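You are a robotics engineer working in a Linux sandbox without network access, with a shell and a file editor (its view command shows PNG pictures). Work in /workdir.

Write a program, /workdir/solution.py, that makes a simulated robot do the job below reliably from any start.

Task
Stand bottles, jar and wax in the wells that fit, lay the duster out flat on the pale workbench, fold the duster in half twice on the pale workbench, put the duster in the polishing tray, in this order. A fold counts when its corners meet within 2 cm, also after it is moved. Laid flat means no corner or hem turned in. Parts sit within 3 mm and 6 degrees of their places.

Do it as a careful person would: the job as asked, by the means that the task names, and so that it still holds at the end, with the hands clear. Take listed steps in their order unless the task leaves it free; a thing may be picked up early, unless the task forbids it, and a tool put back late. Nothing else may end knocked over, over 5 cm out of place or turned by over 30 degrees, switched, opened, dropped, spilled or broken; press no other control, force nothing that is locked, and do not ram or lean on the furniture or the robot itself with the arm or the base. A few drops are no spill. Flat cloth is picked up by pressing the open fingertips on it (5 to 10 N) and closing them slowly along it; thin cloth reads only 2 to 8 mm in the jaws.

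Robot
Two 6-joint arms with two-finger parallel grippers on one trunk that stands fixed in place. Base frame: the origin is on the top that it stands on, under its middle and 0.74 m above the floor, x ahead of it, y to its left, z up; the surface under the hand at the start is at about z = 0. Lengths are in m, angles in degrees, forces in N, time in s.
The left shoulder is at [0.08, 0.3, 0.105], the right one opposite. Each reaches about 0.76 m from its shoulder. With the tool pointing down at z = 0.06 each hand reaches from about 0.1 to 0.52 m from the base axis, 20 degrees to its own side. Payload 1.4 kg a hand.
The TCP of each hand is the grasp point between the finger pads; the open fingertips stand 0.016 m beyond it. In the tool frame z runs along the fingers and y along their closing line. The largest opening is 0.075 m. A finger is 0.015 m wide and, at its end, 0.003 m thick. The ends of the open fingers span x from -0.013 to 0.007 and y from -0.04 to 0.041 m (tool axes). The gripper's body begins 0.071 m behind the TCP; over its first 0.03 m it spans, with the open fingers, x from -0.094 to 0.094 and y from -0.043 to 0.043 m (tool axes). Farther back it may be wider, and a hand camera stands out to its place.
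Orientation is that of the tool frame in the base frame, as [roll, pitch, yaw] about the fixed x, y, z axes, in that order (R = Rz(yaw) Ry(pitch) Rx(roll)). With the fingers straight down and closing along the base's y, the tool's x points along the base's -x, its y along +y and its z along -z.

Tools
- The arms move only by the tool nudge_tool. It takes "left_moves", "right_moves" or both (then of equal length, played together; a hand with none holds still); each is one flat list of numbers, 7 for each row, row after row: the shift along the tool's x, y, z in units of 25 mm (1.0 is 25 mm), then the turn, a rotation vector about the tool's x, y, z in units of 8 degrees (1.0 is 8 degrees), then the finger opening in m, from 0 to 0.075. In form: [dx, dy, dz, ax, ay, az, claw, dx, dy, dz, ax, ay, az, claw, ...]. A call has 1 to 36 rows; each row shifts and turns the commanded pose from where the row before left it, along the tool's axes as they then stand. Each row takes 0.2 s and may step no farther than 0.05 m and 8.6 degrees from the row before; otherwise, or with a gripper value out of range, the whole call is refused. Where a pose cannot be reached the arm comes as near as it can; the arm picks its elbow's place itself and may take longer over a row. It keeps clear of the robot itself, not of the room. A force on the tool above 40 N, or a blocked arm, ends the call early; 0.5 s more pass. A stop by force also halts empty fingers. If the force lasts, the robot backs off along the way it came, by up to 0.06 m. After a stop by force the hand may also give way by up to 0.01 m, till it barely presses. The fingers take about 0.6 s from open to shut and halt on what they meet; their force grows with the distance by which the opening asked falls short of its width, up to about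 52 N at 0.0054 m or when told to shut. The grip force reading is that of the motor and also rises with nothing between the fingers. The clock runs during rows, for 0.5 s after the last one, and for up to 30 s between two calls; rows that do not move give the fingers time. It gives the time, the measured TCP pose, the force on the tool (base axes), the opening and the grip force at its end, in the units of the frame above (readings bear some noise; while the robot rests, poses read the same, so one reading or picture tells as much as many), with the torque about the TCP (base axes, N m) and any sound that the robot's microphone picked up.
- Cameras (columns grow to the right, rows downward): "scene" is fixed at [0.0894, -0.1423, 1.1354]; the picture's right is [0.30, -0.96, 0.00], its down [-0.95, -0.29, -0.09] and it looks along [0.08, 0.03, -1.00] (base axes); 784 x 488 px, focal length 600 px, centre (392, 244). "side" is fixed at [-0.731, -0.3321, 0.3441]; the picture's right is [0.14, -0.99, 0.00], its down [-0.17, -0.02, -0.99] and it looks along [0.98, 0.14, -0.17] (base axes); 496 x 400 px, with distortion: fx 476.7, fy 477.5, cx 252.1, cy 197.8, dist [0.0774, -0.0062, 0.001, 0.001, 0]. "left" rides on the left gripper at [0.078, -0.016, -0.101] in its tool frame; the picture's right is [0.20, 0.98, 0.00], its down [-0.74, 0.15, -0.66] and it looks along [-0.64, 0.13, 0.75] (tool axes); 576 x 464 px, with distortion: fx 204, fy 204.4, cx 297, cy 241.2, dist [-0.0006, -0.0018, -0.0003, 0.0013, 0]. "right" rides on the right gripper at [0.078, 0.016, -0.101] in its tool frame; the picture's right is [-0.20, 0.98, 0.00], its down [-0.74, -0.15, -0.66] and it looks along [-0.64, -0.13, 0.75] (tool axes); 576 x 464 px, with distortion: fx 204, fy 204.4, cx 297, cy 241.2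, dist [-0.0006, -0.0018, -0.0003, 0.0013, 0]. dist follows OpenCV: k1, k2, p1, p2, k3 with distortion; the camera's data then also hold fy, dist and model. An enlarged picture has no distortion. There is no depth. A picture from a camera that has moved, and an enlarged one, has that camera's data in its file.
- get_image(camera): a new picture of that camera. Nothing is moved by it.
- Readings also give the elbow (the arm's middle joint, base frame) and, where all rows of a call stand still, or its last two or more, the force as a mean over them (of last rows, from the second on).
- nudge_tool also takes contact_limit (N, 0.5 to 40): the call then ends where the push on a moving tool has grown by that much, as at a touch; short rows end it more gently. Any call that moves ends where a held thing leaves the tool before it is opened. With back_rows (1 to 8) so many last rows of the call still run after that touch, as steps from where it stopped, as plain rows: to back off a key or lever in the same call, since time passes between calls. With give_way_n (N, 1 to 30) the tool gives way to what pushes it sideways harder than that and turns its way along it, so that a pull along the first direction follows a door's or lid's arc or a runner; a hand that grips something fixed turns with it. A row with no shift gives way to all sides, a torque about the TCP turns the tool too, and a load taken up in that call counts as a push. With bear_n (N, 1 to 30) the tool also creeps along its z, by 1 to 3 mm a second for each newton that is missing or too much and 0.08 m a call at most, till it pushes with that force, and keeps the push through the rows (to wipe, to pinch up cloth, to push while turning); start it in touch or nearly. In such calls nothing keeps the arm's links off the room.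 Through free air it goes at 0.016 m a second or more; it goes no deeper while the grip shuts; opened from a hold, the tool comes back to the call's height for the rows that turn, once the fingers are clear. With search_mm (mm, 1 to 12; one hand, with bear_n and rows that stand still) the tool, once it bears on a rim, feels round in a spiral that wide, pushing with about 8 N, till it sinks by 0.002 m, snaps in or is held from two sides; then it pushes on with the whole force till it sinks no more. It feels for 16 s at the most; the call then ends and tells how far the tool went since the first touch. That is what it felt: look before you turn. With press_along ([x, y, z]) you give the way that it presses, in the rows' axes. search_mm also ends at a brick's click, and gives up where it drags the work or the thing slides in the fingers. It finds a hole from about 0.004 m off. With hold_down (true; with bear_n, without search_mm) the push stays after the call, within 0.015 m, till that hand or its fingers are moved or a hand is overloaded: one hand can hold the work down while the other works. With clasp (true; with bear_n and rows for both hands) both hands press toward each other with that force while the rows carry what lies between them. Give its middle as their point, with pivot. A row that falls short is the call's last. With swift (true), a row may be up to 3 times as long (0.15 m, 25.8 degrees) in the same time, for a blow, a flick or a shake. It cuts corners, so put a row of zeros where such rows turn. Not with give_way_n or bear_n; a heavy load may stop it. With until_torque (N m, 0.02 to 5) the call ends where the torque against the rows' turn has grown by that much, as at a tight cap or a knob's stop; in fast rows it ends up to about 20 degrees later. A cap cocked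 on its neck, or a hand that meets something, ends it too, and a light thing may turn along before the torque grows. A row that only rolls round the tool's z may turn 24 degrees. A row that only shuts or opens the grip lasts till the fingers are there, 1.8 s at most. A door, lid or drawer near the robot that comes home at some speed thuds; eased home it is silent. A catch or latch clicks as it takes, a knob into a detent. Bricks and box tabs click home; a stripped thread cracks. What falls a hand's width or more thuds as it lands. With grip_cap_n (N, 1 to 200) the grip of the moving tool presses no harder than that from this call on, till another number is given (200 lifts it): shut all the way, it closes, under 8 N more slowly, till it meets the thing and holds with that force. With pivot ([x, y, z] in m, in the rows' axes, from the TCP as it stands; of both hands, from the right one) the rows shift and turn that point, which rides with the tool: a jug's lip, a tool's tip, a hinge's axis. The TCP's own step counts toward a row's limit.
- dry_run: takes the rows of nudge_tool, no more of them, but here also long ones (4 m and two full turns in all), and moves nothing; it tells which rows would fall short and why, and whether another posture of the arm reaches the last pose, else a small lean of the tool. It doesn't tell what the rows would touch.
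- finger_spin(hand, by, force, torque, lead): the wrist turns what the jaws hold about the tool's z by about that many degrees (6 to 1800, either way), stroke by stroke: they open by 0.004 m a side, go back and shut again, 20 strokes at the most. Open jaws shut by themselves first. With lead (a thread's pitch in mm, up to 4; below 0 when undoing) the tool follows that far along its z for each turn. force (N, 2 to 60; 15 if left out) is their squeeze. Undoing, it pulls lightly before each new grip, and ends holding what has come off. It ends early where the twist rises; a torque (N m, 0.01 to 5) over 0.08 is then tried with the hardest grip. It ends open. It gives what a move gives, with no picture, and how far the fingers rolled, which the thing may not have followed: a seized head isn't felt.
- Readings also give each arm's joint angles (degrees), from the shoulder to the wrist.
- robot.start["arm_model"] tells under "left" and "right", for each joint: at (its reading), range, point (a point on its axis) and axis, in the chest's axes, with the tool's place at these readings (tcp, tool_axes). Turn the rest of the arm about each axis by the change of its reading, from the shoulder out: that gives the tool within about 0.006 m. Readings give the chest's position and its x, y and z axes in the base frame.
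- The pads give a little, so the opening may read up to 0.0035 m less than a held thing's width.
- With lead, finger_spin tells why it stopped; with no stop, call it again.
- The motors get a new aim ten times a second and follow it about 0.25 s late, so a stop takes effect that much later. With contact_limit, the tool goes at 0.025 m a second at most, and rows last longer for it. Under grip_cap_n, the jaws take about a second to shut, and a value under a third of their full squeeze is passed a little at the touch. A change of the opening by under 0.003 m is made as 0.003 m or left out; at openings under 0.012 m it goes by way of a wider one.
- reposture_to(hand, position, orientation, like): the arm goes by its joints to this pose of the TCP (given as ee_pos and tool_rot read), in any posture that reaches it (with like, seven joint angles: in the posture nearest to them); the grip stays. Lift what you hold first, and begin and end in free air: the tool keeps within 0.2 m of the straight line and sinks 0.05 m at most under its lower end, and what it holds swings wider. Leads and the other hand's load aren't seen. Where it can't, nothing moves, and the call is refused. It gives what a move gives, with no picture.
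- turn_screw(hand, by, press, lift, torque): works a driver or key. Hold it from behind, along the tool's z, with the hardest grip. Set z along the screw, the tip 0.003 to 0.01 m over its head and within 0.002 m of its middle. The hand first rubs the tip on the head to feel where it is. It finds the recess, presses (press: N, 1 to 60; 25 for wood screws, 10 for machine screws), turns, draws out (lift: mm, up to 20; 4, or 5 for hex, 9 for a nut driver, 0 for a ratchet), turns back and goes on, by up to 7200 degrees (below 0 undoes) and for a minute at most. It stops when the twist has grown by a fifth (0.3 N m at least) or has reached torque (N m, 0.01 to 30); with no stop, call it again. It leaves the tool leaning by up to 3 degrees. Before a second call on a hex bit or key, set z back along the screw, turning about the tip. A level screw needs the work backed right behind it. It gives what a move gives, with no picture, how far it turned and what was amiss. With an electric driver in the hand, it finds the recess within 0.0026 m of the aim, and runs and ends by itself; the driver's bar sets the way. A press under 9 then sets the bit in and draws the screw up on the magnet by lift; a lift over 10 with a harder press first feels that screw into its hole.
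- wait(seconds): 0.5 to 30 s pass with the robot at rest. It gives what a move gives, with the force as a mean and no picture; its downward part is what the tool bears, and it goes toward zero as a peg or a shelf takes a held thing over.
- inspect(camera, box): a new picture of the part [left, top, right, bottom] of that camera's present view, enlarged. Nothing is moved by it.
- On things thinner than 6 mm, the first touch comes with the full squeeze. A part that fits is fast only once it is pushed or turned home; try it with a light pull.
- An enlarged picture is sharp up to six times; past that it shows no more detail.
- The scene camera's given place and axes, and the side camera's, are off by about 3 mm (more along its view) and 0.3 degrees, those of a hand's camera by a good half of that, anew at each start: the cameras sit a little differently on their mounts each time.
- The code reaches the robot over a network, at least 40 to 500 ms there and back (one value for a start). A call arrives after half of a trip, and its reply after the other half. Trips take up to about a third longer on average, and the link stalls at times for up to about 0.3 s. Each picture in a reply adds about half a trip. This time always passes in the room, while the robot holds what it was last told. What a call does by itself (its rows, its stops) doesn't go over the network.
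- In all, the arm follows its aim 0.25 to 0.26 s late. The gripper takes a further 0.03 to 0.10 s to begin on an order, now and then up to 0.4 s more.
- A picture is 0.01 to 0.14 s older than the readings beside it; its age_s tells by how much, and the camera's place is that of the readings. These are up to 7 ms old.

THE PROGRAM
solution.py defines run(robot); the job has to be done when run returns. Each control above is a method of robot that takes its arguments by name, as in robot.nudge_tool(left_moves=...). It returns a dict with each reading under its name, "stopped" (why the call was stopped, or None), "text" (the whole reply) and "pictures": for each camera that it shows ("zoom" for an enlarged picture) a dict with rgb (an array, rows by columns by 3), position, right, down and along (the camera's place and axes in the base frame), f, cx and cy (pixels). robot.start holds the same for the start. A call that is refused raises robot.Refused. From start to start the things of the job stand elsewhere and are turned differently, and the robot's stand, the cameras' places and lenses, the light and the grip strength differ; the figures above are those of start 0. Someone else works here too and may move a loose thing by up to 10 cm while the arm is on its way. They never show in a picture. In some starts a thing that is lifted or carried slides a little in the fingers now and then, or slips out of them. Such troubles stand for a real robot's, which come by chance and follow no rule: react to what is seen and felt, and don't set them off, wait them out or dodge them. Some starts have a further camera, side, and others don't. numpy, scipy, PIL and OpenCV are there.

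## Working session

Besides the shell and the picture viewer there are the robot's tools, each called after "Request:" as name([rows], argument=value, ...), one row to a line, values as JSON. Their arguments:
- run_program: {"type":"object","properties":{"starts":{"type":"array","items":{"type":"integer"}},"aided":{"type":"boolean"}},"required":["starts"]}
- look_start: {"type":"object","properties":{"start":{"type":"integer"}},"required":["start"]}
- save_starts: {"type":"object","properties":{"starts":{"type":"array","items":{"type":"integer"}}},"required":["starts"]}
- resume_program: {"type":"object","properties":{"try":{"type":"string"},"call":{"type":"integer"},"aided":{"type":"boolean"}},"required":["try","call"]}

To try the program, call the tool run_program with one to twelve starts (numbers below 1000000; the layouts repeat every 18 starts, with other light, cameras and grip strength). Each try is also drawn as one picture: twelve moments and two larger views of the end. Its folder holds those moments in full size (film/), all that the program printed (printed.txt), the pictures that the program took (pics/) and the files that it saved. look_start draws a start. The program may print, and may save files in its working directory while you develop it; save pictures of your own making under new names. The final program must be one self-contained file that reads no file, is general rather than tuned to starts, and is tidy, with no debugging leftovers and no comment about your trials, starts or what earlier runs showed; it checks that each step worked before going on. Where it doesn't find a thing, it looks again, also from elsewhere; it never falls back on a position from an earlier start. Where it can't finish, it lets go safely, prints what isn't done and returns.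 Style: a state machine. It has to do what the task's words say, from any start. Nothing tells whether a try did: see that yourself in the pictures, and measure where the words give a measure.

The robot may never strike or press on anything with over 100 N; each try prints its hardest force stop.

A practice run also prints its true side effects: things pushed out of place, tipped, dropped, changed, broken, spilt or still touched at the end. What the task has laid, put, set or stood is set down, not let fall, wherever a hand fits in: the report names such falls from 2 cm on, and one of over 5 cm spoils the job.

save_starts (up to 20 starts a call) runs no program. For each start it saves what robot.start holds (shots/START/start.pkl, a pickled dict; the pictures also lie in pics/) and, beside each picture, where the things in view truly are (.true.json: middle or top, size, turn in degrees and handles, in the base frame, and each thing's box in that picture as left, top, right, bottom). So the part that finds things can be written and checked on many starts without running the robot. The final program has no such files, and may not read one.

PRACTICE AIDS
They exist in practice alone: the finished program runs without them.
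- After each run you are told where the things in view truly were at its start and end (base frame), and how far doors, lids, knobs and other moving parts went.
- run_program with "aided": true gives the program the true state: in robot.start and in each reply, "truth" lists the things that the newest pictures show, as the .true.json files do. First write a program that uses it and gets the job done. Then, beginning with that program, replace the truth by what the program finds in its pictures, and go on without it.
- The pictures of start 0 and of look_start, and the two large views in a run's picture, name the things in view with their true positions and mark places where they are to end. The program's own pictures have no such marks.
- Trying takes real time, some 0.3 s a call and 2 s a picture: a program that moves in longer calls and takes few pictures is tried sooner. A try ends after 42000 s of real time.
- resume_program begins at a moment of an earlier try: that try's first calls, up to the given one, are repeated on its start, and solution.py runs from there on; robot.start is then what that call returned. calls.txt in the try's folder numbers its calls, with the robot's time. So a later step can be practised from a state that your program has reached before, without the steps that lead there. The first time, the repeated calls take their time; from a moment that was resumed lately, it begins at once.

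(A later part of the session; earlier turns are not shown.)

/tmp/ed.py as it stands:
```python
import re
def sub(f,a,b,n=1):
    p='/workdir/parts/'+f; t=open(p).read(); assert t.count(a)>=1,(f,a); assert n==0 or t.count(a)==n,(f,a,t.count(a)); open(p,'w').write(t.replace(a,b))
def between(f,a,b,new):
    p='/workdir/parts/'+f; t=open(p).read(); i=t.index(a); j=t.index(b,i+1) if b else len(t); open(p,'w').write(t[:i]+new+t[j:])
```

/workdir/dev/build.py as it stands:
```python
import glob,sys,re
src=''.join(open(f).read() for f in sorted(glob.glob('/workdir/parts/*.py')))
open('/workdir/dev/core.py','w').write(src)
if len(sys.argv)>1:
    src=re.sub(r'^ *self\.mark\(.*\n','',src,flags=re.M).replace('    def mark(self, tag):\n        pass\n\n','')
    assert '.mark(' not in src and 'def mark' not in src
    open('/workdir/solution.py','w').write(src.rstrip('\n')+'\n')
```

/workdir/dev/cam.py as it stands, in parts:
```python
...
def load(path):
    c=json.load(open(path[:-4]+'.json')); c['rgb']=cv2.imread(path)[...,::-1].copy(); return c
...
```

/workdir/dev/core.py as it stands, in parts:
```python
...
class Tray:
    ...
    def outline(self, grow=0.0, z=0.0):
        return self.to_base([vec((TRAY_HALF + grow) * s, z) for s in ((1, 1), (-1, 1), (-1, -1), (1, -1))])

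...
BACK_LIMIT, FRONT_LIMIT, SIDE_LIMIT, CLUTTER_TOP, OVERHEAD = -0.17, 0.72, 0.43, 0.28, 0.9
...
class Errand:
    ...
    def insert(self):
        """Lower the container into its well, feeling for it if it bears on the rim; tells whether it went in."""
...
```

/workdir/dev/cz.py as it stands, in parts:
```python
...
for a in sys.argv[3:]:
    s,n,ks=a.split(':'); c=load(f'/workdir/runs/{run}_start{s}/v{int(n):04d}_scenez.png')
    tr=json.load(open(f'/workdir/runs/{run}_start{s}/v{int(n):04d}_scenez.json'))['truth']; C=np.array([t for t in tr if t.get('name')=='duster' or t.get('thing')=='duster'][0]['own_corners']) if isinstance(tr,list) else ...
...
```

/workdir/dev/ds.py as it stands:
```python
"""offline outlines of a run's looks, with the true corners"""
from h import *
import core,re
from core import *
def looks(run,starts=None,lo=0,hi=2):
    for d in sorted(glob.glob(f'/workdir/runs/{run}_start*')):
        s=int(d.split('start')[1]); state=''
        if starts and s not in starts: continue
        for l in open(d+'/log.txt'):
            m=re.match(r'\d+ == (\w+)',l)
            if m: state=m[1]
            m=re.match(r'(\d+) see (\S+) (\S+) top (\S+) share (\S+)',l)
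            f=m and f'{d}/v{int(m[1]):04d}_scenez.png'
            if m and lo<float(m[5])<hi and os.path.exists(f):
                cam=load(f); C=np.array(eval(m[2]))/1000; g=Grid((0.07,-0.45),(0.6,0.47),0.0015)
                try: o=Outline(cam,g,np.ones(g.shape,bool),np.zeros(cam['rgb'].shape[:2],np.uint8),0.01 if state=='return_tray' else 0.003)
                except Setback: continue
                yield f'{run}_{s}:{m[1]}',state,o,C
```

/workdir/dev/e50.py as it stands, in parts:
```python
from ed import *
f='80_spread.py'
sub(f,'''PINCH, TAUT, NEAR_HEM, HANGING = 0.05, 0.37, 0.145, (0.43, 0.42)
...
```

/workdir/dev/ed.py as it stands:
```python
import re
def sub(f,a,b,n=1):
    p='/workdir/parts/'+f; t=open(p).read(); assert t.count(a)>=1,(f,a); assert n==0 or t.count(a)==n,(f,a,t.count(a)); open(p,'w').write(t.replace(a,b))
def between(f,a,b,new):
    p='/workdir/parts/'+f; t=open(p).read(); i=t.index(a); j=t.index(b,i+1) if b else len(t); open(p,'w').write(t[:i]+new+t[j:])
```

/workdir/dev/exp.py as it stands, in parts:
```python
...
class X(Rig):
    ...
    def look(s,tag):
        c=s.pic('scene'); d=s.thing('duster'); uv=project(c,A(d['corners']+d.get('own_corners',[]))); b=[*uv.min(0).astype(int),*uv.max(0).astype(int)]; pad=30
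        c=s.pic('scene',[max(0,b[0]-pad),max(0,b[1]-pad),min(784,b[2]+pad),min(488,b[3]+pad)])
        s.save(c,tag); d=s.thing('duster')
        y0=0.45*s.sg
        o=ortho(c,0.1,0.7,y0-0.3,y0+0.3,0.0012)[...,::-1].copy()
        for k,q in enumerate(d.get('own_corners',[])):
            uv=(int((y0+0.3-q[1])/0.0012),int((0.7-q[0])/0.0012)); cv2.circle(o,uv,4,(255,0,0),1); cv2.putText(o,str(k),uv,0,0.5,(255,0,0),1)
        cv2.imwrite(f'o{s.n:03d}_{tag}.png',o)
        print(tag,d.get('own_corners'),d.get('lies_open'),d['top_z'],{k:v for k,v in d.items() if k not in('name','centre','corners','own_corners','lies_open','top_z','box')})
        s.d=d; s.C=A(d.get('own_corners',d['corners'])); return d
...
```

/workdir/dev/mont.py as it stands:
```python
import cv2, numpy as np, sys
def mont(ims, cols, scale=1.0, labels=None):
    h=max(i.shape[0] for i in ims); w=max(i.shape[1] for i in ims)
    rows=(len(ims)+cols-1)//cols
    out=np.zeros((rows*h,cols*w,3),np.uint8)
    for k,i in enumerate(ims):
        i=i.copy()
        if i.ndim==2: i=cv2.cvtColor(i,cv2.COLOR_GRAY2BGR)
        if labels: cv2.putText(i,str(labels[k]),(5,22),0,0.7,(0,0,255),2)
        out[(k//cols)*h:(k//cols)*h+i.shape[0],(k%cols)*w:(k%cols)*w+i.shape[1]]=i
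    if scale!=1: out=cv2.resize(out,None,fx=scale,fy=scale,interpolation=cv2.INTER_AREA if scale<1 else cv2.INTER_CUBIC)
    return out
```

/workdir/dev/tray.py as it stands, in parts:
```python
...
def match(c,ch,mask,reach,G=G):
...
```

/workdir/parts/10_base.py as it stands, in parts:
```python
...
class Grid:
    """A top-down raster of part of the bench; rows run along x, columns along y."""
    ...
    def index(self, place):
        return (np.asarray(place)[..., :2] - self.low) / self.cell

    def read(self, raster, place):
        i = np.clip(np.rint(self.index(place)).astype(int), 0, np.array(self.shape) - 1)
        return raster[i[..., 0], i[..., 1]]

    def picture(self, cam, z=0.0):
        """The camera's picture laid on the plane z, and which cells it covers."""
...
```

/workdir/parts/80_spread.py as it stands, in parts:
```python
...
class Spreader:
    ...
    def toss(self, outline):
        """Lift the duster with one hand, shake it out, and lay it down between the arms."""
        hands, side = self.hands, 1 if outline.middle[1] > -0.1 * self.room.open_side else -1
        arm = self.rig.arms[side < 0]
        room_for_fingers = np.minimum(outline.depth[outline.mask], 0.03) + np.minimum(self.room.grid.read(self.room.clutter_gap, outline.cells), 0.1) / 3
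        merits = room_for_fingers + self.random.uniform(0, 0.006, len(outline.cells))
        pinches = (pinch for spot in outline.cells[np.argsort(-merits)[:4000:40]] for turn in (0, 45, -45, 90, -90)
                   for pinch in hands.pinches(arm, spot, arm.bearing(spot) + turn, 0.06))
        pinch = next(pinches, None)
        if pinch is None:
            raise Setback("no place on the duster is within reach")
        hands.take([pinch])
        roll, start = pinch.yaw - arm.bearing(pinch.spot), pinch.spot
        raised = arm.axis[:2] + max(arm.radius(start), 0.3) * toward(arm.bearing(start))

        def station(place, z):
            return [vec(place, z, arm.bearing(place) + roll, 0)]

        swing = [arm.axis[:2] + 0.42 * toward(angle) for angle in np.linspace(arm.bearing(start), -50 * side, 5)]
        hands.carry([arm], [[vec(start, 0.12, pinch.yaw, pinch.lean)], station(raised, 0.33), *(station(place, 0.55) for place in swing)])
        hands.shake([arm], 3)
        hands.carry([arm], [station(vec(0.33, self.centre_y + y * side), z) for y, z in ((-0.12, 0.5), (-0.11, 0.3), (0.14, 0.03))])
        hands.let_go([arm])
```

```bash
cd /workdir; cat parts/40_room.py; cat dev/om.py
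```

```text
# ------------------------------------------------------------------- the room

RAISED = [(-35, 75, 60), (-10, 70, 70), (-25, 105, 70), (-10, 35, 65), (20, 45, 70), (-25, 55, 65)]
BACK_LIMIT, FRONT_LIMIT, SIDE_LIMIT, CLUTTER_TOP, OVERHEAD = -0.17, 0.72, 0.43, 0.28, 0.9


def yellower_than_wood(rgb, bench):
    """How much yellower each cell is than the wood among the bench's cells: cloth is more so, grey things are less."""
    yellow, wood = tints(rgb, 0.7)[2], 0.3
    for window in (0.2, 0.1):
        wood = np.median(np.append(yellow[bench & (abs(yellow - wood) < window)], wood))
    return yellow - wood


def prism_gap(level_gap, z, top):
    return np.hypot(level_gap, np.maximum(z - top, 0))


def ball_gap(ours, theirs):
    return float((np.linalg.norm(ours[0][:, None] - theirs[0], axis=2) - ours[1][:, None] - theirs[1]).min())


class Room:
    """What the arms must keep clear of, and the ways round it."""

    def __init__(self, rig, tray):
        self.rig, self.tray = rig, tray
        self.grid = Grid([-0.25, -1.0], [0.8, 1.0], 0.005)
        self.bare, self.overseen = np.zeros((2, *self.grid.shape), bool)
        self.clutter_gap = np.ones(self.grid.shape)
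        self.front, self.open_side = FRONT_LIMIT, 0
        self.random = np.random.default_rng(0)

    def survey(self, cam):
        """Note what a picture shows of the bench: its bare parts, its front edge and the clutter at its sides."""
        rgb, seen = self.grid.picture(cam)
        x, y = np.moveaxis(self.grid.places(), -1, 0)
        seen &= np.hypot(x - cam["position"][0], y - cam["position"][1]) < 2.2 * cam["position"][2]
        bench = seen & (self.bare if self.bare.any() else x < 0.45)
        if bench.sum() < 1000:
            return
        bare = ndimage.binary_opening(seen & (yellower_than_wood(rgb, bench) > -0.085), iterations=2)
        overhead = cam["position"][2] > OVERHEAD
        self.overseen |= seen & overhead
        self.bare |= bare & (overhead | ~self.overseen | (abs(y) > SIDE_LIMIT))
        shares = self.bare[:, abs(y[0]) < SIDE_LIMIT].mean(1)
        self.front = float(x[(x[:, 0] > 0.4) & (shares < 0.3) | (x[:, 0] > FRONT_LIMIT), 0][0]) - 0.012
        clutter = ~self.bare & (abs(y) > SIDE_LIMIT + 0.07) & (x < self.front - 0.03)
        self.clutter_gap = ndimage.distance_transform_edt(~ndimage.binary_opening(clutter)) * self.grid.cell

    def clearance(self, arm, q, width=OPEN, touching=False, spare=None, others=True):
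        """Least gap between an arm and its surroundings; touching fingers may be at bench or tray."""
        centres, radii = arm.spheres(q, width)
        x, y, z = centres.T
        low = np.minimum(z, prism_gap(self.tray.gap(centres), z, RIM_TOP))
        low[:4] += touching
        gaps = [low, x - BACK_LIMIT, FRONT_LIMIT - x, np.hypot(x, y) - 0.045,
                prism_gap(self.grid.read(self.clutter_gap, centres), z, CLUTTER_TOP)]
        gaps += [SIDE_LIMIT - side * y for side in (1, -1) if side != self.open_side]
        gaps += [prism_gap(np.maximum(np.hypot(x - t.foot[0], y - t.foot[1]) - t.radius, 0), z, t.foot[2] + t.height)
                 for t in self.tray.containers if t.foot is not None and t is not spare]
        for other in self.rig.arms:
            mount = prism_gap(np.maximum(np.hypot(x - other.axis[0], y - other.axis[1]) - 0.05, 0), z, 0.14)
            plate = np.linalg.norm(np.maximum(abs(centres[:, :2] - other.axis[:2]) - [0.04, 0.1], 0), axis=1)
            gaps += [np.minimum(mount, prism_gap(plate, z, 0.02)) + (np.arange(len(z)) > 19)]
            if others and other is not arm:
                theirs, sizes = other.resting_spheres()
                gaps.append((np.linalg.norm(centres[:, None] - theirs, axis=2) - sizes).min(1) - 0.02)
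        wrist_ahead = (chain(arm.axis, q)[2][3] - arm.axis)[:2] @ toward(q[0])
        return float(min((np.min(gaps, 0) - radii).min(), wrist_ahead - 0.005))

    def route(self, arm, goal, margin):
        """A joint path to the goal that keeps its distance, by way of raised postures if need be."""
        if not arm.fell_short:
            arm.aim = arm.motor_pose()
        start = arm.motor_joints(arm.aim)
        margin = min(margin, *(self.clearance(arm, q, arm.width) - 0.004 for q in (start, goal)))
        leaving, arriving = ([vec(q[0], *posture, 0, q[5]) for posture in RAISED] for q in (start, goal))
        ahead = [vec(bearing, *posture, 0, 0) for bearing in (-20 * arm.side, 0) for posture in RAISED]
        ways = [[]] + [[q] for q in leaving + arriving + ahead] + [[a, b] for a in leaving for b in arriving]
        ways += [[a, b, c] for a, c in zip(leaving, arriving) for b in ahead]
        ways += [[arm.joints_for(*arm.raised(0.06)), *way] for way in ways[:25]]
        legs = {}

        def leg(a, b):
            key = a.tobytes() + b.tobytes()
            if key not in legs:
                path = arm.sweep(a, b)
                legs[key] = path if all(self.clearance(arm, q, arm.width) >= margin for q in path) else None
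            return legs[key]

        for stops in sorted(([start, *way, goal] for way in ways), key=lambda s: abs(np.diff(s, axis=0))[:, :5].sum()):
            if all(leg(a, b) for a, b in zip(stops, stops[1:])):
                return [q for a, b in zip(stops, stops[1:]) for q in leg(a, b)]
        return None

    def travel(self, arm, goal, width=None):
        self.make_way(arm, [goal])
        path = self.route(arm, goal, 0.02 if arm.calibrated else 0.04)
        if path is None:
            raise Setback(f"no free way for the {arm.name} arm")
        if arm.play(path, width):
            raise Setback(f"the {arm.name} arm met something on its way")

    def make_way(self, arm, path, gap=0.05):
        """Send the other arm off if it stands near a path of this one."""
        other = self.rig.other(arm)
        taken = [np.concatenate(part) for part in zip(*(arm.spheres(q, OPEN) for q in path))]
        if ball_gap(taken, other.resting_spheres()) < gap and not other.holding:
            self.stand_aside(other, lambda q: max(gap + 0.03 - ball_gap(taken, other.spheres(q, OPEN)), 0))

    def hidden(self, arm, q, points):
        """Which points the arm hides from the scene camera."""
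        centres, radii = arm.spheres(q, arm.width)
        eye = self.rig.scene["position"]
        rays = (points - eye) / np.linalg.norm(points - eye, axis=1, keepdims=True)
        return (np.linalg.norm(np.cross(rays[:, None], centres - eye), axis=2) < radii + 0.02).any(1)

    def clear_view(self, points):
        """Take the arms out of the scene camera's view of the points; one that is hemmed in waits for the other."""
        waiting = sorted(self.rig.arms, key=lambda arm: arm.tip()[2])
        for arm in waiting:
            if self.hidden(arm, arm.motor_joints(arm.aim), points).any() or arm.tip()[2] < 0.15:
                if not self.stand_aside(arm, lambda q: self.hidden(arm, q, points).mean()) and len(waiting) == 2:
                    self.make_way(arm, [arm.motor_joints()], 0.1)
                    waiting.append(arm)

    def stand_aside(self, arm, cost):
        """Raise an arm to the posture of least cost that it can get to; tells whether there was one."""
        now = arm.motor_joints(arm.aim)
        spots = [vec(arm.side * bearing, *posture, 0, 0) for bearing in range(-50, 111, 10) for posture in RAISED]
        spots = [q for q in spots if self.clearance(arm, q) > 0.03 and arm.side * arm.true_pose(q)[0][1] > 0.12]
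        for q in sorted(spots, key=lambda q: cost(q) + abs(q - now).sum() / 20000)[:15]:
            path = self.route(arm, q, 0.02 if arm.calibrated else 0.04)
            if abs(q - now).max() < 1 or (path and not arm.play(path)):
                return True
        return False

    def arm_mask(self, cam):
        """Where the arms show in a picture of the scene camera."""
        mask = np.zeros(cam["rgb"].shape[:2], np.uint8)
        for arm in self.rig.arms:
            centres, radii = arm.resting_spheres()
            sizes = cam["f"] * (radii + 0.006) / ((centres - cam["position"]) @ cam["along"])
            for pixel, size in zip(project(cam, centres), sizes):
                cv2.circle(mask, tuple(int(v) for v in pixel), int(size), 1, -1)
        return mask


# ---------------------------------------------------------------- calibration

def hand_camera_at(arm, q):
    """The hand camera as it would stand at joint angles q."""
    p, R = arm.true_pose(q)
    return carried(arm.camera, R, p)


def hand_picture(rig, arm):
    arm.hold()
    return arm.true_camera(rig.picture(arm.name), arm.motor_joints())


def hand_close_up(rig, arm, points):
    """An enlarged picture of the points by a hand's camera."""
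    arm.hold()
    q = arm.motor_joints()
    return arm.true_camera(rig.close_up(arm.name, hand_camera_at(arm, q), points, 12), q)


def in_hand_view(cam, points):
    """Which points show in a hand picture beside and above the fingers."""
    pixels = project(cam, points)
    size = np.array(cam["rgb"].shape[1::-1])
    u, v = (pixels / size).T
    return in_picture(cam, pixels, 10) & ((v < 0.46) | ((abs(u - 0.5) > 0.27) & (v < 0.62)))


def look_at(room, arm, points):
    """A picture of the points by a hand camera, from where it sees most of them and steeply."""
    views = []
    for q in room.random.uniform([-110, -40, 30, 0, -70, -100], [110, 50, 120, 78, 70, 100], (3000, 6)):
        cam = hand_camera_at(arm, q)
        steepness = unit(cam["position"] - points.mean(0))[2]
        views.append((in_hand_view(cam, points).mean() + 0.5 * steepness, q))
    for _, q in sorted(views, key=lambda view: -view[0]):
        if arm.true_pose(q)[0][2] > 0.15 and room.clearance(arm, q, others=False) > 0.04:
            room.make_way(arm, [q])
            if room.route(arm, q, 0.02):
                room.travel(arm, q, OPEN)
                cam = hand_picture(room.rig, arm)
                room.survey(cam)
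                return cam
    raise Setback(f"the {arm.name} hand has nowhere to look from")


def tray_views(room, arm, count):
    """Postures, as unlike each other as can be, from which the hand camera sees the tray well."""
    tray, random = room.tray, room.random
    wells = np.array([tray.well(thing) for thing in tray.containers])
    views = []
    for _ in range(6000):
        p = vec(random.uniform(0.1, 0.55), arm.side * random.uniform(-0.12, 0.38), random.uniform(0.11, 0.22))
        bearing = arm.bearing(p)
        R = leaning(bearing + random.uniform(-110, 110), random.uniform(0, 40), bearing + random.uniform(-50, 50))
        q = arm.joints_for(p, R)
        if slack(q) < 4:
            continue
        cam = hand_camera_at(arm, q)
        if (in_hand_view(cam, wells).sum() >= 3 and in_hand_view(cam, tray.outline()).sum() >= 2
                and dist(cam["position"], vec(tray.middle, 0)) < 0.42 and room.clearance(arm, q, others=False) > 0.045):
            views.append((dist(cam["position"], wells.mean(0)), q))
    views = [q for _, q in sorted(views, key=lambda v: v[0])[:max(len(views) // 2, 3 * count)]]
    chosen = views[:1]
    while len(chosen) < min(count, len(views)):
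        chosen.append(max(views, key=lambda q: min(dist(q, other) for other in chosen)))
    order = chosen[:1]
    while len(order) < len(chosen):
        order.append(min((q for q in chosen if not any(q is o for o in order)), key=lambda q: dist(q, order[-1])))
    return order


def sight_tray(room, arm):
    """Locate the hand camera by the tray, and learn from that."""
    cam, q = room.rig.picture(arm.name), arm.motor_joints()
    unsure = len(arm.sightings) < 3
    spread = vec([12] * 3, [3] * 3) if unsure else vec([5] * 3, [1.2] * 3)
    seen, covariance, agreement = room.tray.locate_camera(arm.true_camera(cam, q), arm.pose()[0] + 0.1 * UP,
                                                          spread, unsure)
    if agreement > 0.5:
        arm.learn(cam, q, seen, covariance)
        room.survey(seen)


def calibrate(room, arm):
    """Show the tray to the hand camera from several postures and fit the arm's errors; tells whether they fit."""
    arm.sightings, arm.errors = [], 0 * arm.errors
    for q in tray_views(room, arm, 9):
        room.make_way(arm, [q])
        if room.route(arm, q, 0.04):
            room.travel(arm, q, OPEN)
            arm.hold()
            sight_tray(room, arm)
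    misfit = abs(arm.misfit(arm.errors))[len(arm.errors):]
    arm.calibrated = len(arm.sightings) >= 5 and np.median(misfit) < 1.5
    if not arm.calibrated:
        arm.errors = 0 * arm.errors
    return arm.calibrated

"""montage of named pictures: run s:pattern ..."""
import sys,glob,os; sys.path.insert(0,'/workdir/dev')
from mont import *
run,cols,h=sys.argv[1],int(sys.argv[2]),int(sys.argv[3]); fs=[];labs=[]
for a in sys.argv[4:]:
    s,ps=a.split(':')
    for p in ps.split(','):
        if '-' in p:
            k=p[0]; lo,hi=map(int,p[1:].split('-')); got=[f for f in sorted(glob.glob(f'/workdir/runs/{run}_start{s}/{k}*.png')) if lo<=int(os.path.basename(f)[1:5])<=hi]
        else: got=sorted(glob.glob(f'/workdir/runs/{run}_start{s}/{p[0]}{int(p[1:]):04d}*.png'))
        fs+=got; labs+=[s+':'+os.path.basename(f)[:-4] for f in got]
ims=[cv2.imread(f) for f in fs]; ims=[cv2.resize(i,(int(i.shape[1]*h/i.shape[0]),h),interpolation=cv2.INTER_AREA) for i in ims]
cv2.imwrite('/workdir/view/m.png',mont(ims,cols,1,labs)); print(len(fs))
```

```bash
cd /workdir; python3 dev/om.py 149 4 330 67:v191,v192,v195,o195,v231,o231,v276,o282 66:v202,v203,o203,o212
```

```text
12
```

View /workdir/view/m.png

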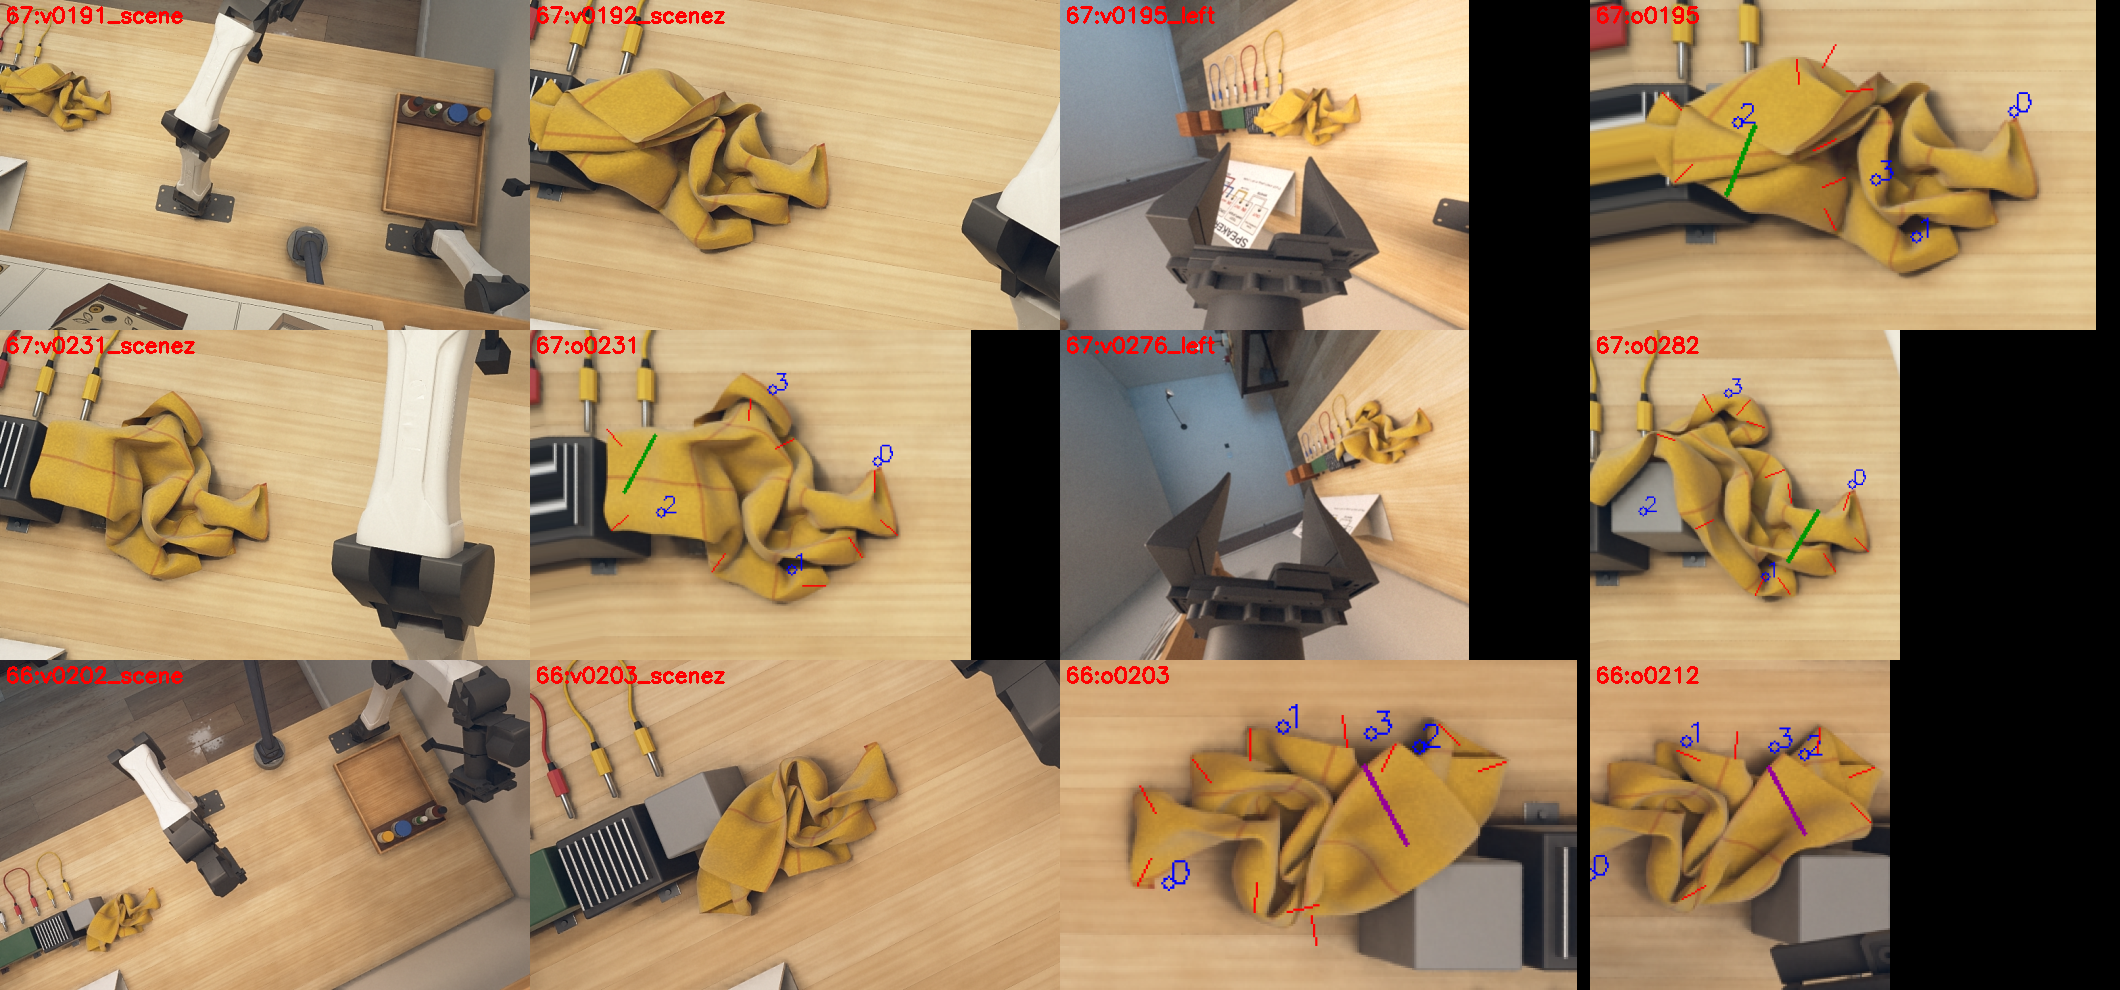

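```bash
cd /workdir; cat > dev/e58.py <<'E'
from ed import *
sub('80_spread.py','''        """Lift the duster with one hand, shake it out, and lay it down between the arms."""''',
'''        """Lift the duster with one hand, shake it out, and lay it down between the arms.

        Out at the side it is taken by its inner part, as the rest may lie over clutter.
        """''')
sub('80_spread.py','''        room_for_fingers = np.minimum(outline.depth[outline.mask], 0.03) + np.minimum(self.room.grid.read(self.room.clutter_gap, outline.cells), 0.1) / 3
        merits = room_for_fingers + self.random.uniform(0, 0.006, len(outline.cells))
''','''        merits = np.minimum(outline.depth[outline.mask], 0.028) - 0.18 * np.maximum(abs(outline.cells[:, 1]), SIDE_LIMIT)
        merits += self.random.uniform(0, 0.005, len(merits))
''')
E
(cd dev && python3 e58.py) && python3 dev/build.py; cat > dev/cr.py <<'E'
"""crops round the cloth of overlays: run cols h s:n,n"""
import sys,glob,os; sys.path.insert(0,'/workdir/dev')
from ds import *
from mont import mont
run,cols,h=sys.argv[1],int(sys.argv[2]),int(sys.argv[3]); ims=[];labs=[]
for a in sys.argv[4:]:
    s,ns=a.split(':')
    for n in ns.split(','):
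        f=f'/workdir/runs/{run}_start{s}/v{int(n):04d}_scenez.png'; cam=load(f)
        C=np.array([t for t in cam['truth'] if t['name']=='duster'][0]['own_corners']); m=(C[:,:2].min(0)+C[:,:2].max(0))/2
        g=Grid(m-0.205,m+0.205,0.41/h); im=g.picture(cam,0.003)[0][::-1,::-1,::-1].copy()
        for k,q in enumerate(C):
            i=g.index(q); uv=(int(g.shape[1]-1-i[1]),int(g.shape[0]-1-i[0])); cv2.circle(im,uv,2,(255,0,0),1); cv2.putText(im,'%d'%(1000*q[2]),(uv[0]-8,uv[1]+(16 if uv[1]>h/2 else -6)),0,0.45,(255,0,0),1)
        ims.append(im); labs.append(f'{s}:{n}')
cv2.imwrite('/workdir/view/m.png',mont(ims,cols,1,labs))
E
dev/py dev/cr.py 149 6 350 56:440,497,554,639,699,766 65:325,369,504,613,766,827 66:445,492,540,597,685,732 64:611,666,756 67:429 68:363 70:523
```

```text
(no output)
```

View /workdir/view/m.png

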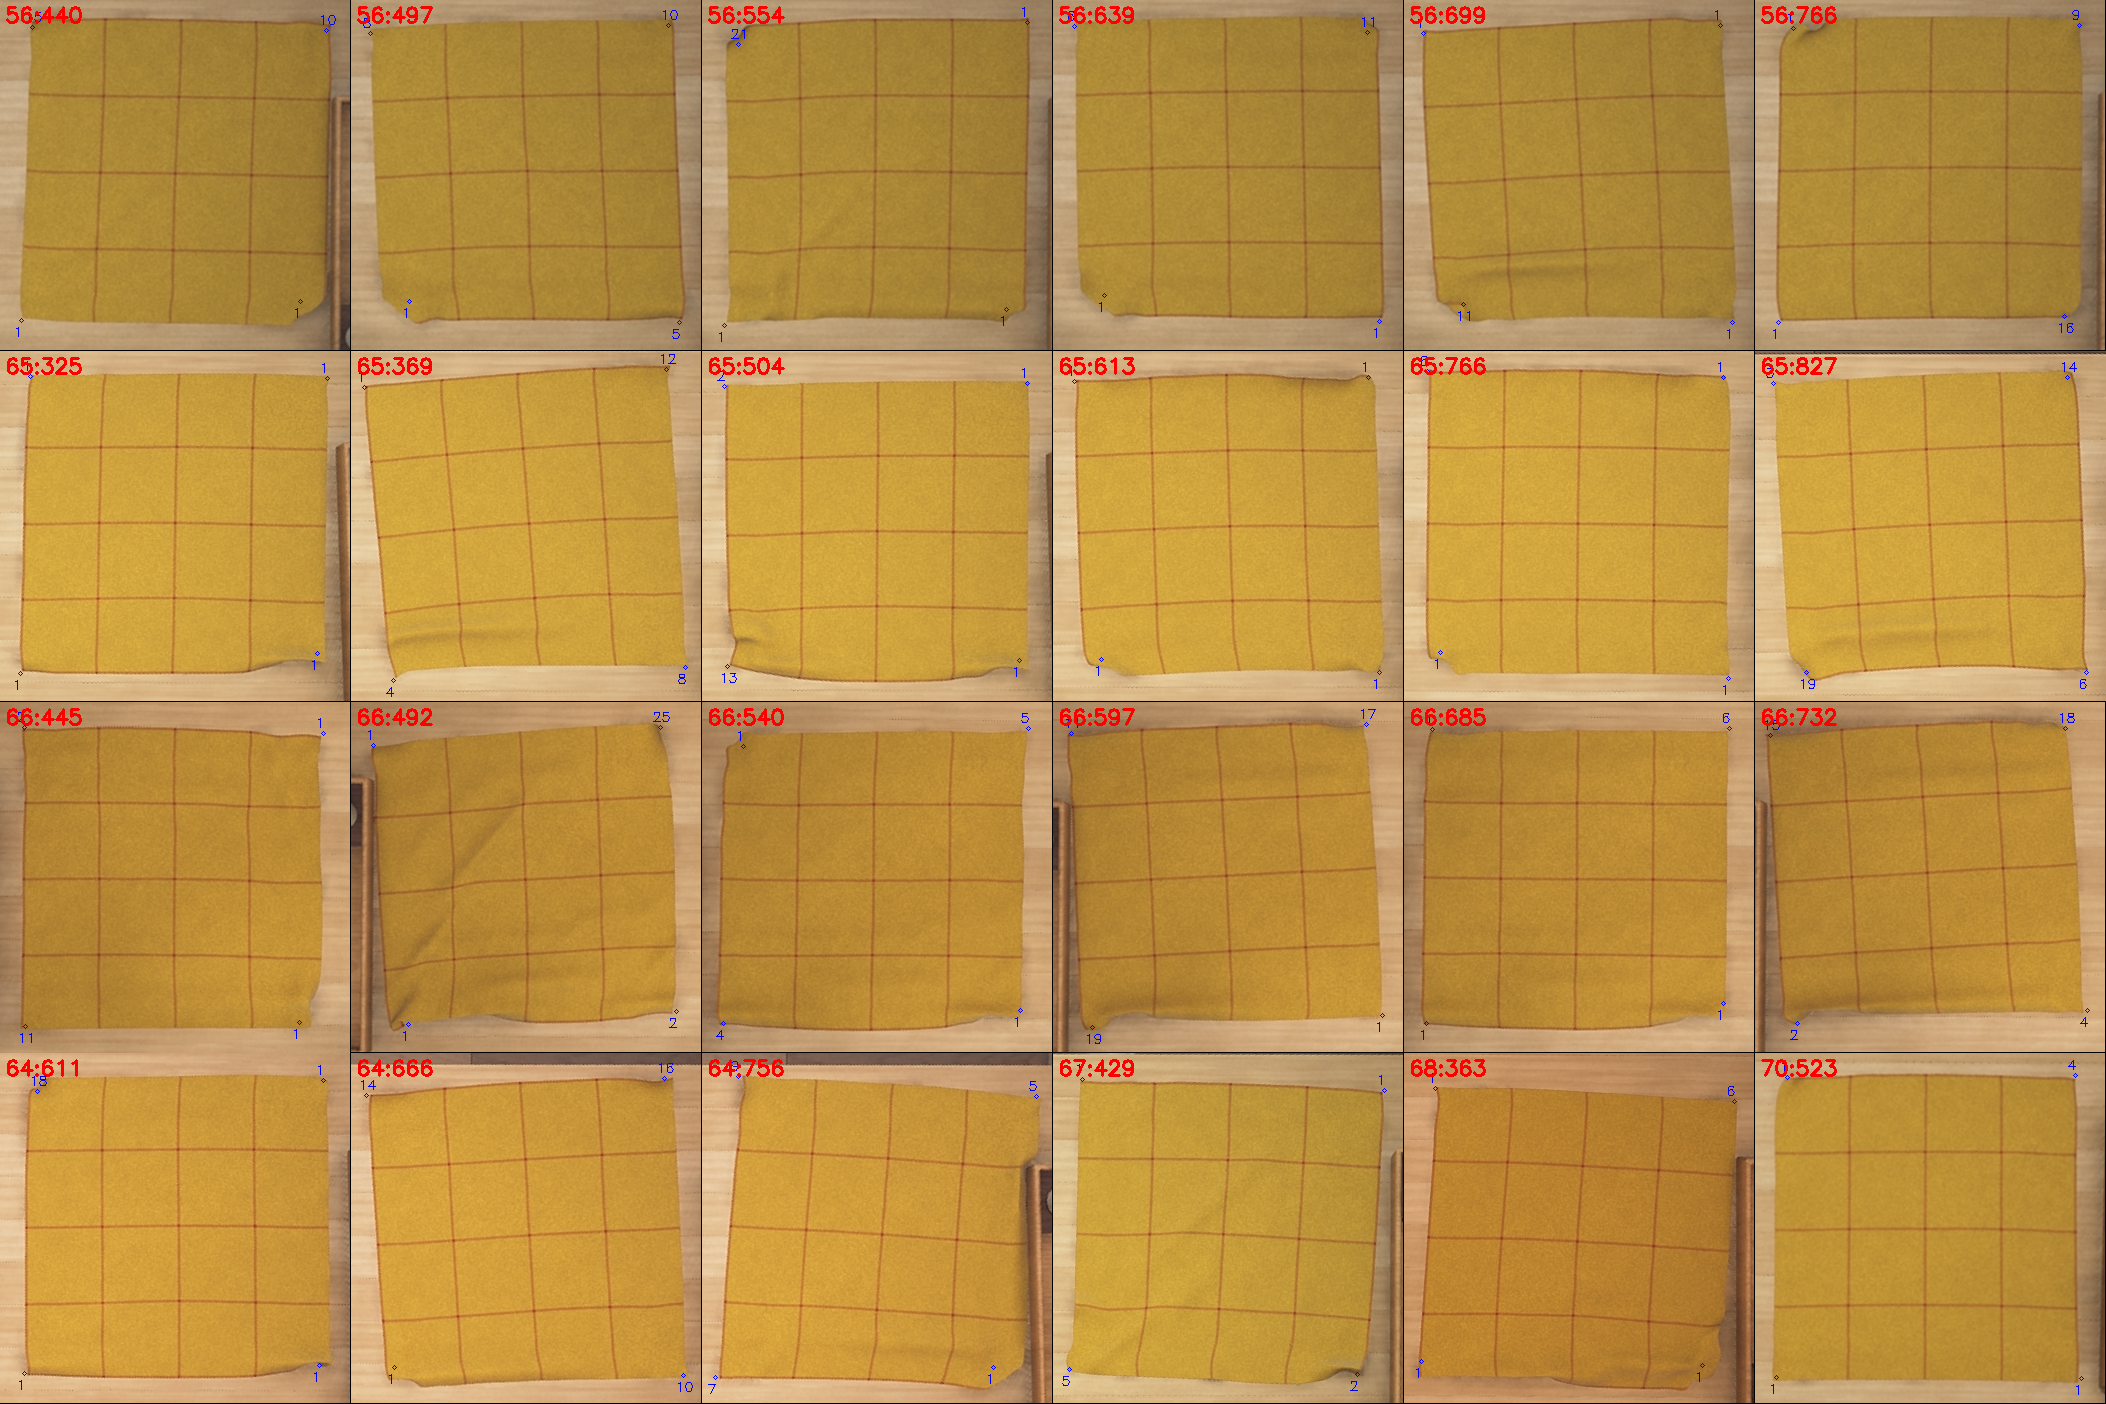

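```bash
cd /workdir; cat > dev/fl.py <<'E'
"""flat finish: per look, each true corner's place (N/F, L/R), its shortfall from its neighbours and z; what was taken"""
import sys,re
import numpy as np
run=sys.argv[1]
for s in sys.argv[2].split(','):
    print('\n##',s,end=''); on=False; last=None
    for l in open(f'/workdir/runs/{run}_start{s}/log.txt'):
        m=re.match(r'(\d+) see (\S+) (\S+) top (\S+) share (\S+) (\S+) stray (\d+) (\S+)',l)
        if m:
            C=np.array(eval(m[2]),float); sh=float(m[5]); on=sh>0.9 or last=='O'; last=None
            if on:
                c=C.mean(0); d=[np.linalg.norm(C[k,:2]-C[k-1,:2]) for k in range(4)]
                print('\n',m[1],m[5],'s'+m[7],*['c%d%s%s(%d,%d;z%d)'%(k,'NF'[int(C[k,0]>c[0])],'RL'[int(C[k,1]>c[1])],356-d[k],356-d[(k+1)%4],C[k,2]) for k in range(4) if sh>0.9 or C[k,0]<c[0]],end=' ')
        m=re.match(r'\d+ take (HEM )?(.*)',l)
        if m and on: print('H'*bool(m[1]),[p[4] for p in eval(m[2])],end=' ')
        m=re.match(r'\d+ +(inward|outward) (True|False)? ?span (\S+) turn (\S+)',l)
        if m:
            last={'True':'G','False':'i',None:'O'}[m[2]]
            if on: print(last+m[3][2:4],m[4],end=' ')
        m=re.match(r'\d+ wipe \w \S+ (\S+)',l)
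        if m: print('W',m[1],end=' '); last='O' if sh<0.9 else None
        if '== check_strip' in l: print('FOLD',end=' ')
E
python3 dev/fl.py 149 56,65,64,66
```

```text
## 56
 414 0.64 s24 c2NL(158,26;z1) c3NR(26,133;z2) H ['c2:23', 'c3:34'] G30 -11 
 440 0.98 s23 c0FR(37,10;z10) c1FL(10,11;z15) c2NL(11,28;z1) c3NR(28,37;z1) W [182,-161] 
 452 0.98 s23 c0FR(39,10;z10) c1FL(10,11;z15) c2NL(11,32;z1) c3NR(32,39;z1)  ['c2:37', 'c1:34'] O32 88 
 471 0.64 s29 c0NR(39,99;z8) c3NL(174,39;z1) H ['c3:19', 'c0:21'] G29 -5 
 497 0.97 s21 c0NR(39,8;z5) c1FR(8,6;z10) c2FL(6,38;z8) c3NL(38,39;z1) W [181,213] 
 508 0.97 s20 c0NR(39,8;z5) c1FR(8,6;z10) c2FL(6,38;z8) c3NL(38,39;z1)  ['c3:15', 'c0:42'] O30 1 
 529 0.53 s28 c1NR(182,20;z1) c2NL(20,193;z1) H ['c2:26', 'c1:22'] G32 -3 
 554 0.96 s19 c0FR(17,19;z1) c1NR(19,25;z1) c2NL(25,26;z1) c3FL(26,17;z21) W [187,-145] 
 565 0.96 s20 c0FR(17,17;z1) c1NR(17,26;z1) c2NL(26,26;z1) c3FL(26,17;z21) W [523,195] 
 576 0.96 s16 c0FR(14,17;z1) c1NR(17,26;z1) c2NL(26,23;z1) c3FL(23,14;z21) W [523,195] 
 588 0.96 s16 c0FR(14,17;z1) c1NR(17,26;z1) c2NL(26,23;z1) c3FL(23,14;z21) H ['c2:26', 'c1:8'] O32 1 
 612 0.63 s27 c0NR(32,185;z1) c3NL(210,32;z5) H ['c3:27', 'c0:25'] G30 0 
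 639 0.97 s22 c0NR(32,16;z1) c1FR(16,12;z11) c2FL(12,39;z6) c3NL(39,32;z1) W [190,218] 
 648 0.98 s22 c0NR(33,16;z1) c1FR(16,12;z11) c2FL(12,38;z6) c3NL(38,33;z1)  ['c0:35', 'c1:24'] O30 91 
 674 0.73 s24 c2NR(112,30;z1) c3NL(30,185;z7) H ['c3:25', 'c2:24'] G29 -3 
 699 0.95 s20 c0FL(35,8;z1) c1FR(8,6;z1) c2NR(6,40;z1) c3NL(40,35;z11) W [182,215] 
 708 0.97 s12 c0FL(16,8;z1) c1FR(8,6;z1) c2NR(6,25;z1) c3NL(25,16;z20) W [169,214] 
 718 0.97 s12 c0FL(15,8;z1) c1FR(8,6;z1) c2NR(6,26;z1) c3NL(26,15;z20) H ['c3:10', 'c2:26'] O32 0 
 741 0.66 s10 c0NL(143,18;z1) c1NR(18,164;z13) H ['c0:25', 'c1:22'] G32 -1 
 766 0.98 s19 c0NL(10,20;z1) c1NR(20,13;z16) c2FR(13,20;z9) c3FL(20,10;z1) W [188,-152] 
 778 0.98 s19 c0NL(10,11;z1) c1NR(11,6;z13) c2FR(6,20;z9) c3FL(20,10;z1) H ['c0:23', 'c1:20'] O32 0 
 801 0.62 s26 c2NR(154,34;z1) c3NL(34,171;z12) H ['c3:24', 'c2:24'] G31 -4 
## 65
 301 0.63 s7 c0NL(153,8;z1) c1NR(8,142;z1) H ['c0:20', 'c1:23'] G32 -1 
 325 0.97 s15 c0NL(7,7;z1) c1NR(7,32;z1) c2FR(32,7;z1) c3FL(7,7;z1) H ['c0:22', 'c1:7'] O34 1 
 344 0.53 s28 c2NR(197,9;z3) c3NL(9,197;z1) H ['c3:22', 'c2:24'] G33 0 
 369 0.96 s12 c0FL(11,1;z1) c1FR(1,6;z12) c2NR(6,13;z8) c3NL(13,11;z4) H ['c3:27', 'c2:22'] 
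 389 0.96 s9 c0FL(5,2;z1) c1FR(2,19;z12) c2NR(19,12;z10) c3NL(12,5;z2) 
 390 0.96 s9 c0FL(5,2;z1) c1FR(2,19;z12) c2NR(19,12;z10) c3NL(12,5;z2)  ['c3:175', 'c2:164'] FOLD 
 481 0.64 s5 c0NL(142,7;z1) c1NR(7,149;z1) H ['c0:22', 'c1:21'] G32 2 
 504 0.96 s16 c0NL(27,13;z13) c1NR(13,30;z1) c2FR(30,0;z1) c3FL(0,27;z2)  ['c1:25', 'c2:32'] O29 90 
 529 0.71 s7 c0NL(3,164;z1) c3NR(181,3;z1) H ['c0:25', 'c3:23'] G32 0 
 552 0.94 s13 c0NL(14,24;z5) c1FL(24,13;z14) c2FR(13,8;z4) c3NR(8,14;z5) W [515,215] 
 567 0.94 s8 c0NL(14,19;z5) c1FL(19,7;z12) c2FR(7,8;z4) c3NR(8,14;z5) H ['c0:26', 'c3:21'] O32 2 
 589 0.59 s24 c1NL(171,25;z1) c2NR(25,218;z1) H ['c1:19', 'c2:22'] G31 0 
 613 0.96 s14 c0FL(10,28;z1) c1NL(28,29;z1) c2NR(29,10;z1) c3FR(10,10;z1) W [186,206] 
 623 0.96 s16 c0FL(10,22;z1) c1NL(22,29;z1) c2NR(29,10;z1) c3FR(10,10;z1) H ['c1:9', 'c2:19'] O33 -1 
 645 0.55 s12 c0NL(25,165;z6) c3NR(181,25;z1)  ['c0:43', 'c3:44'] G32 1 
 669 0.94 s24 c0NL(21,25;z1) c1FL(25,26;z16) c2FR(26,13;z9) c3NR(13,21;z16) W [127,-147] 
 681 0.93 s24 c0NL(19,26;z1) c1FL(26,31;z16) c2FR(31,11;z12) c3NR(11,19;z14) W [117,192] 
 691 0.93 s24 c0NL(20,25;z1) c1FL(25,31;z16) c2FR(31,11;z12) c3NR(11,20;z14) W [468,168] 
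 704 0.93 s20 c0NL(20,14;z1) c1FL(14,23;z20) c2FR(23,11;z12) c3NR(11,20;z14) W [468,168] 
 718 0.93 s20 c0NL(20,14;z1) c1FL(14,23;z20) c2FR(23,11;z12) c3NR(11,20;z14)  ['c0:41', 'c3:37'] O32 -1 
 739 0.63 s26 c1NL(214,37;z4) c2NR(37,188;z1)  ['c1:16', 'c2:38'] G29 -1 
 766 0.98 s19 c0FL(8,26;z6) c1NL(26,17;z1) c2NR(17,3;z1) c3FR(3,8;z1) W [139,219] 
 779 0.98 s19 c0FL(8,28;z6) c1NL(28,16;z1) c2NR(16,4;z1) c3FR(4,8;z1)  ['c2:38', 'c3:36'] O31 90 
 803 0.72 s21 c0NR(117,25;z1) c1NL(25,186;z16) H ['c1:22', 'c0:22'] G30 -4 
 827 0.96 s14 c0NR(10,28;z6) c1NL(28,15;z19) c2FL(15,11;z3) c3FR(11,10;z14) W [180,218] 
 838 0.97 s11 c0NR(10,18;z6) c1NL(18,8;z19) c2FL(8,11;z3) c3FR(11,10;z14) W [178,219] 
 850 0.97 s11 c0NR(10,18;z6) c1NL(18,8;z19) c2FL(8,11;z3) c3FR(11,10;z14) H ['c1:19', 'c0:25'] O31 3 
 871 0.68 s24 c2NL(127,18;z2) c3NR(18,199;z1) H ['c2:23', 'c3:4'] G32 9 
 895 0.95 s27 c0FR(49,6;z1) c1FL(6,7;z1) c2NL(7,33;z1) c3NR(33,49;z1)  ['c2:39', 'c1:38'] O31 85 
## 64
 280 0.63 s24 c0NL(156,24;z5) c1NR(24,96;z1) H ['c0:27', 'c1:14'] G30 -4 
 302 0.96 s13 c0NL(9,23;z12) c1NR(23,19;z1) c2FR(19,2;z1) c3FL(2,9;z1) W [184,205] 
 311 0.96 s10 c0NL(8,21;z9) c1NR(21,19;z1) c2FR(19,2;z1) c3FL(2,8;z1) 
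 312 0.96 s10 c0NL(8,21;z9) c1NR(21,19;z1) c2FR(19,2;z1) c3FL(2,8;z1)  ['c0:170', 'c1:161'] FOLD 
 588 0.65 s10 c0NL(4,127;z1) c3NR(157,4;z7) H ['c0:25', 'c3:17'] G32 1 
 611 0.98 s17 c0NL(9,24;z1) c1FL(24,20;z18) c2FR(20,21;z1) c3NR(21,9;z1) W [519,199] 
 621 0.98 s17 c0NL(9,14;z1) c1FL(14,12;z17) c2FR(12,21;z1) c3NR(21,9;z1) H ['c0:23', 'c3:15'] O33 2 
 642 0.54 s10 c1NL(188,11;z1) c2NR(11,203;z7) H ['c1:23', 'c2:12'] G33 0 
 666 0.98 s8 c0FL(6,36;z14) c1NL(36,17;z1) c2NR(17,7;z10) c3FR(7,6;z16) W [187,206] 
 677 0.98 s22 c0FL(6,38;z14) c1NL(38,31;z3) c2NR(31,9;z10) c3FR(9,6;z16)  ['c3:35', 'c2:31'] 
 697 0.96 s20 c0FL(10,32;z14) c1NL(32,32;z1) c2NR(32,14;z4) c3FR(14,10;z9) W [193,199] 
 708 0.97 s20 c0FL(8,37;z14) c1NL(37,28;z1) c2NR(28,15;z4) c3FR(15,8;z9)  ['c3:32', 'c2:33'] O31 -89 
 730 0.65 s34 c0NL(87,33;z12) c1NR(33,166;z1) H ['c0:24', 'c1:16'] G30 4 
 756 0.96 s20 c0NL(2,30;z7) c1NR(30,35;z1) c2FR(35,6;z5) c3FL(6,2;z9) W [183,-161] 
 766 0.96 s21 c0NL(2,32;z7) c1NR(32,34;z1) c2FR(34,6;z5) c3FL(6,2;z9)  ['c0:39', 'c3:44'] O32 84 
 787 0.68 s24 c1NL(180,33;z2) c2NR(33,89;z6)  ['c1:20', 'c2:34'] G29 -2 
## 66
 419 0.58 s23 c1NL(107,66;z10) c2NR(66,144;z1)  ['c1:35', 'c2:16'] G30 2 
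 445 0.96 s14 c0FL(4,5;z2) c1NL(5,34;z11) c2NR(34,15;z1) c3FR(15,4;z1)  ['c1:32', 'c2:29'] O32 0 
 469 0.67 s6 c0NL(7,162;z1) c3NR(174,7;z7) H ['c0:17', 'c3:21'] G32 1 
 492 0.91 s16 c0NL(41,26;z1) c1FL(26,19;z1) c2FR(19,22;z25) c3NR(22,41;z2)  ['c1:36', 'c2:32'] O33 5 
 515 0.67 s28 c0NL(13,121;z9) c3NR(131,13;z1) H ['c0:14', 'c3:22'] G33 -1 
 540 0.96 s17 c0NL(7,30;z4) c1FL(30,21;z1) c2FR(21,24;z5) c3NR(24,7;z1) W [514,129] 
 551 0.96 s17 c0NL(7,30;z4) c1FL(30,21;z1) c2FR(21,24;z5) c3NR(24,7;z1) H ['c0:15', 'c3:17'] O34 0 
 574 0.62 s27 c1NL(169,14;z14) c2NR(14,150;z1) H ['c1:20', 'c2:22'] G31 -1 
 597 0.95 s17 c0FL(10,11;z11) c1NL(11,16;z19) c2NR(16,14;z1) c3FR(14,10;z17) H ['c1:18', 'c2:22'] O31 2 
 619 0.72 s6 c0NL(12,169;z1) c3NR(183,12;z1) H ['c0:11', 'c3:19'] G32 2 
 662 0.67 s18 c0NL(31,143;z1) c3NR(137,31;z1) H ['c0:14', 'c3:17'] G32 -3 
 685 0.96 s15 c0NL(7,11;z1) c1FL(11,7;z1) c2FR(7,33;z6) c3NR(33,7;z1) H ['c0:15', 'c3:16'] O34 1 
 708 0.61 s18 c1NL(142,9;z11) c2NR(9,164;z1) H ['c1:21', 'c2:22'] G32 0 
 732 0.93 s14 c0FL(10,16;z15) c1NL(16,16;z2) c2NR(16,23;z4) c3FR(23,10;z18) H ['c1:25', 'c2:26'] O31 2 
 754 0.71 s6 c0NL(13,195;z1) c3NR(175,13;z4) H ['c0:10', 'c3:20'] G33 -3 
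 801 0.72 s11 c0NL(27,118;z1) c3NR(102,27;z1) H ['c0:7', 'c3:5'] G31 0 
```

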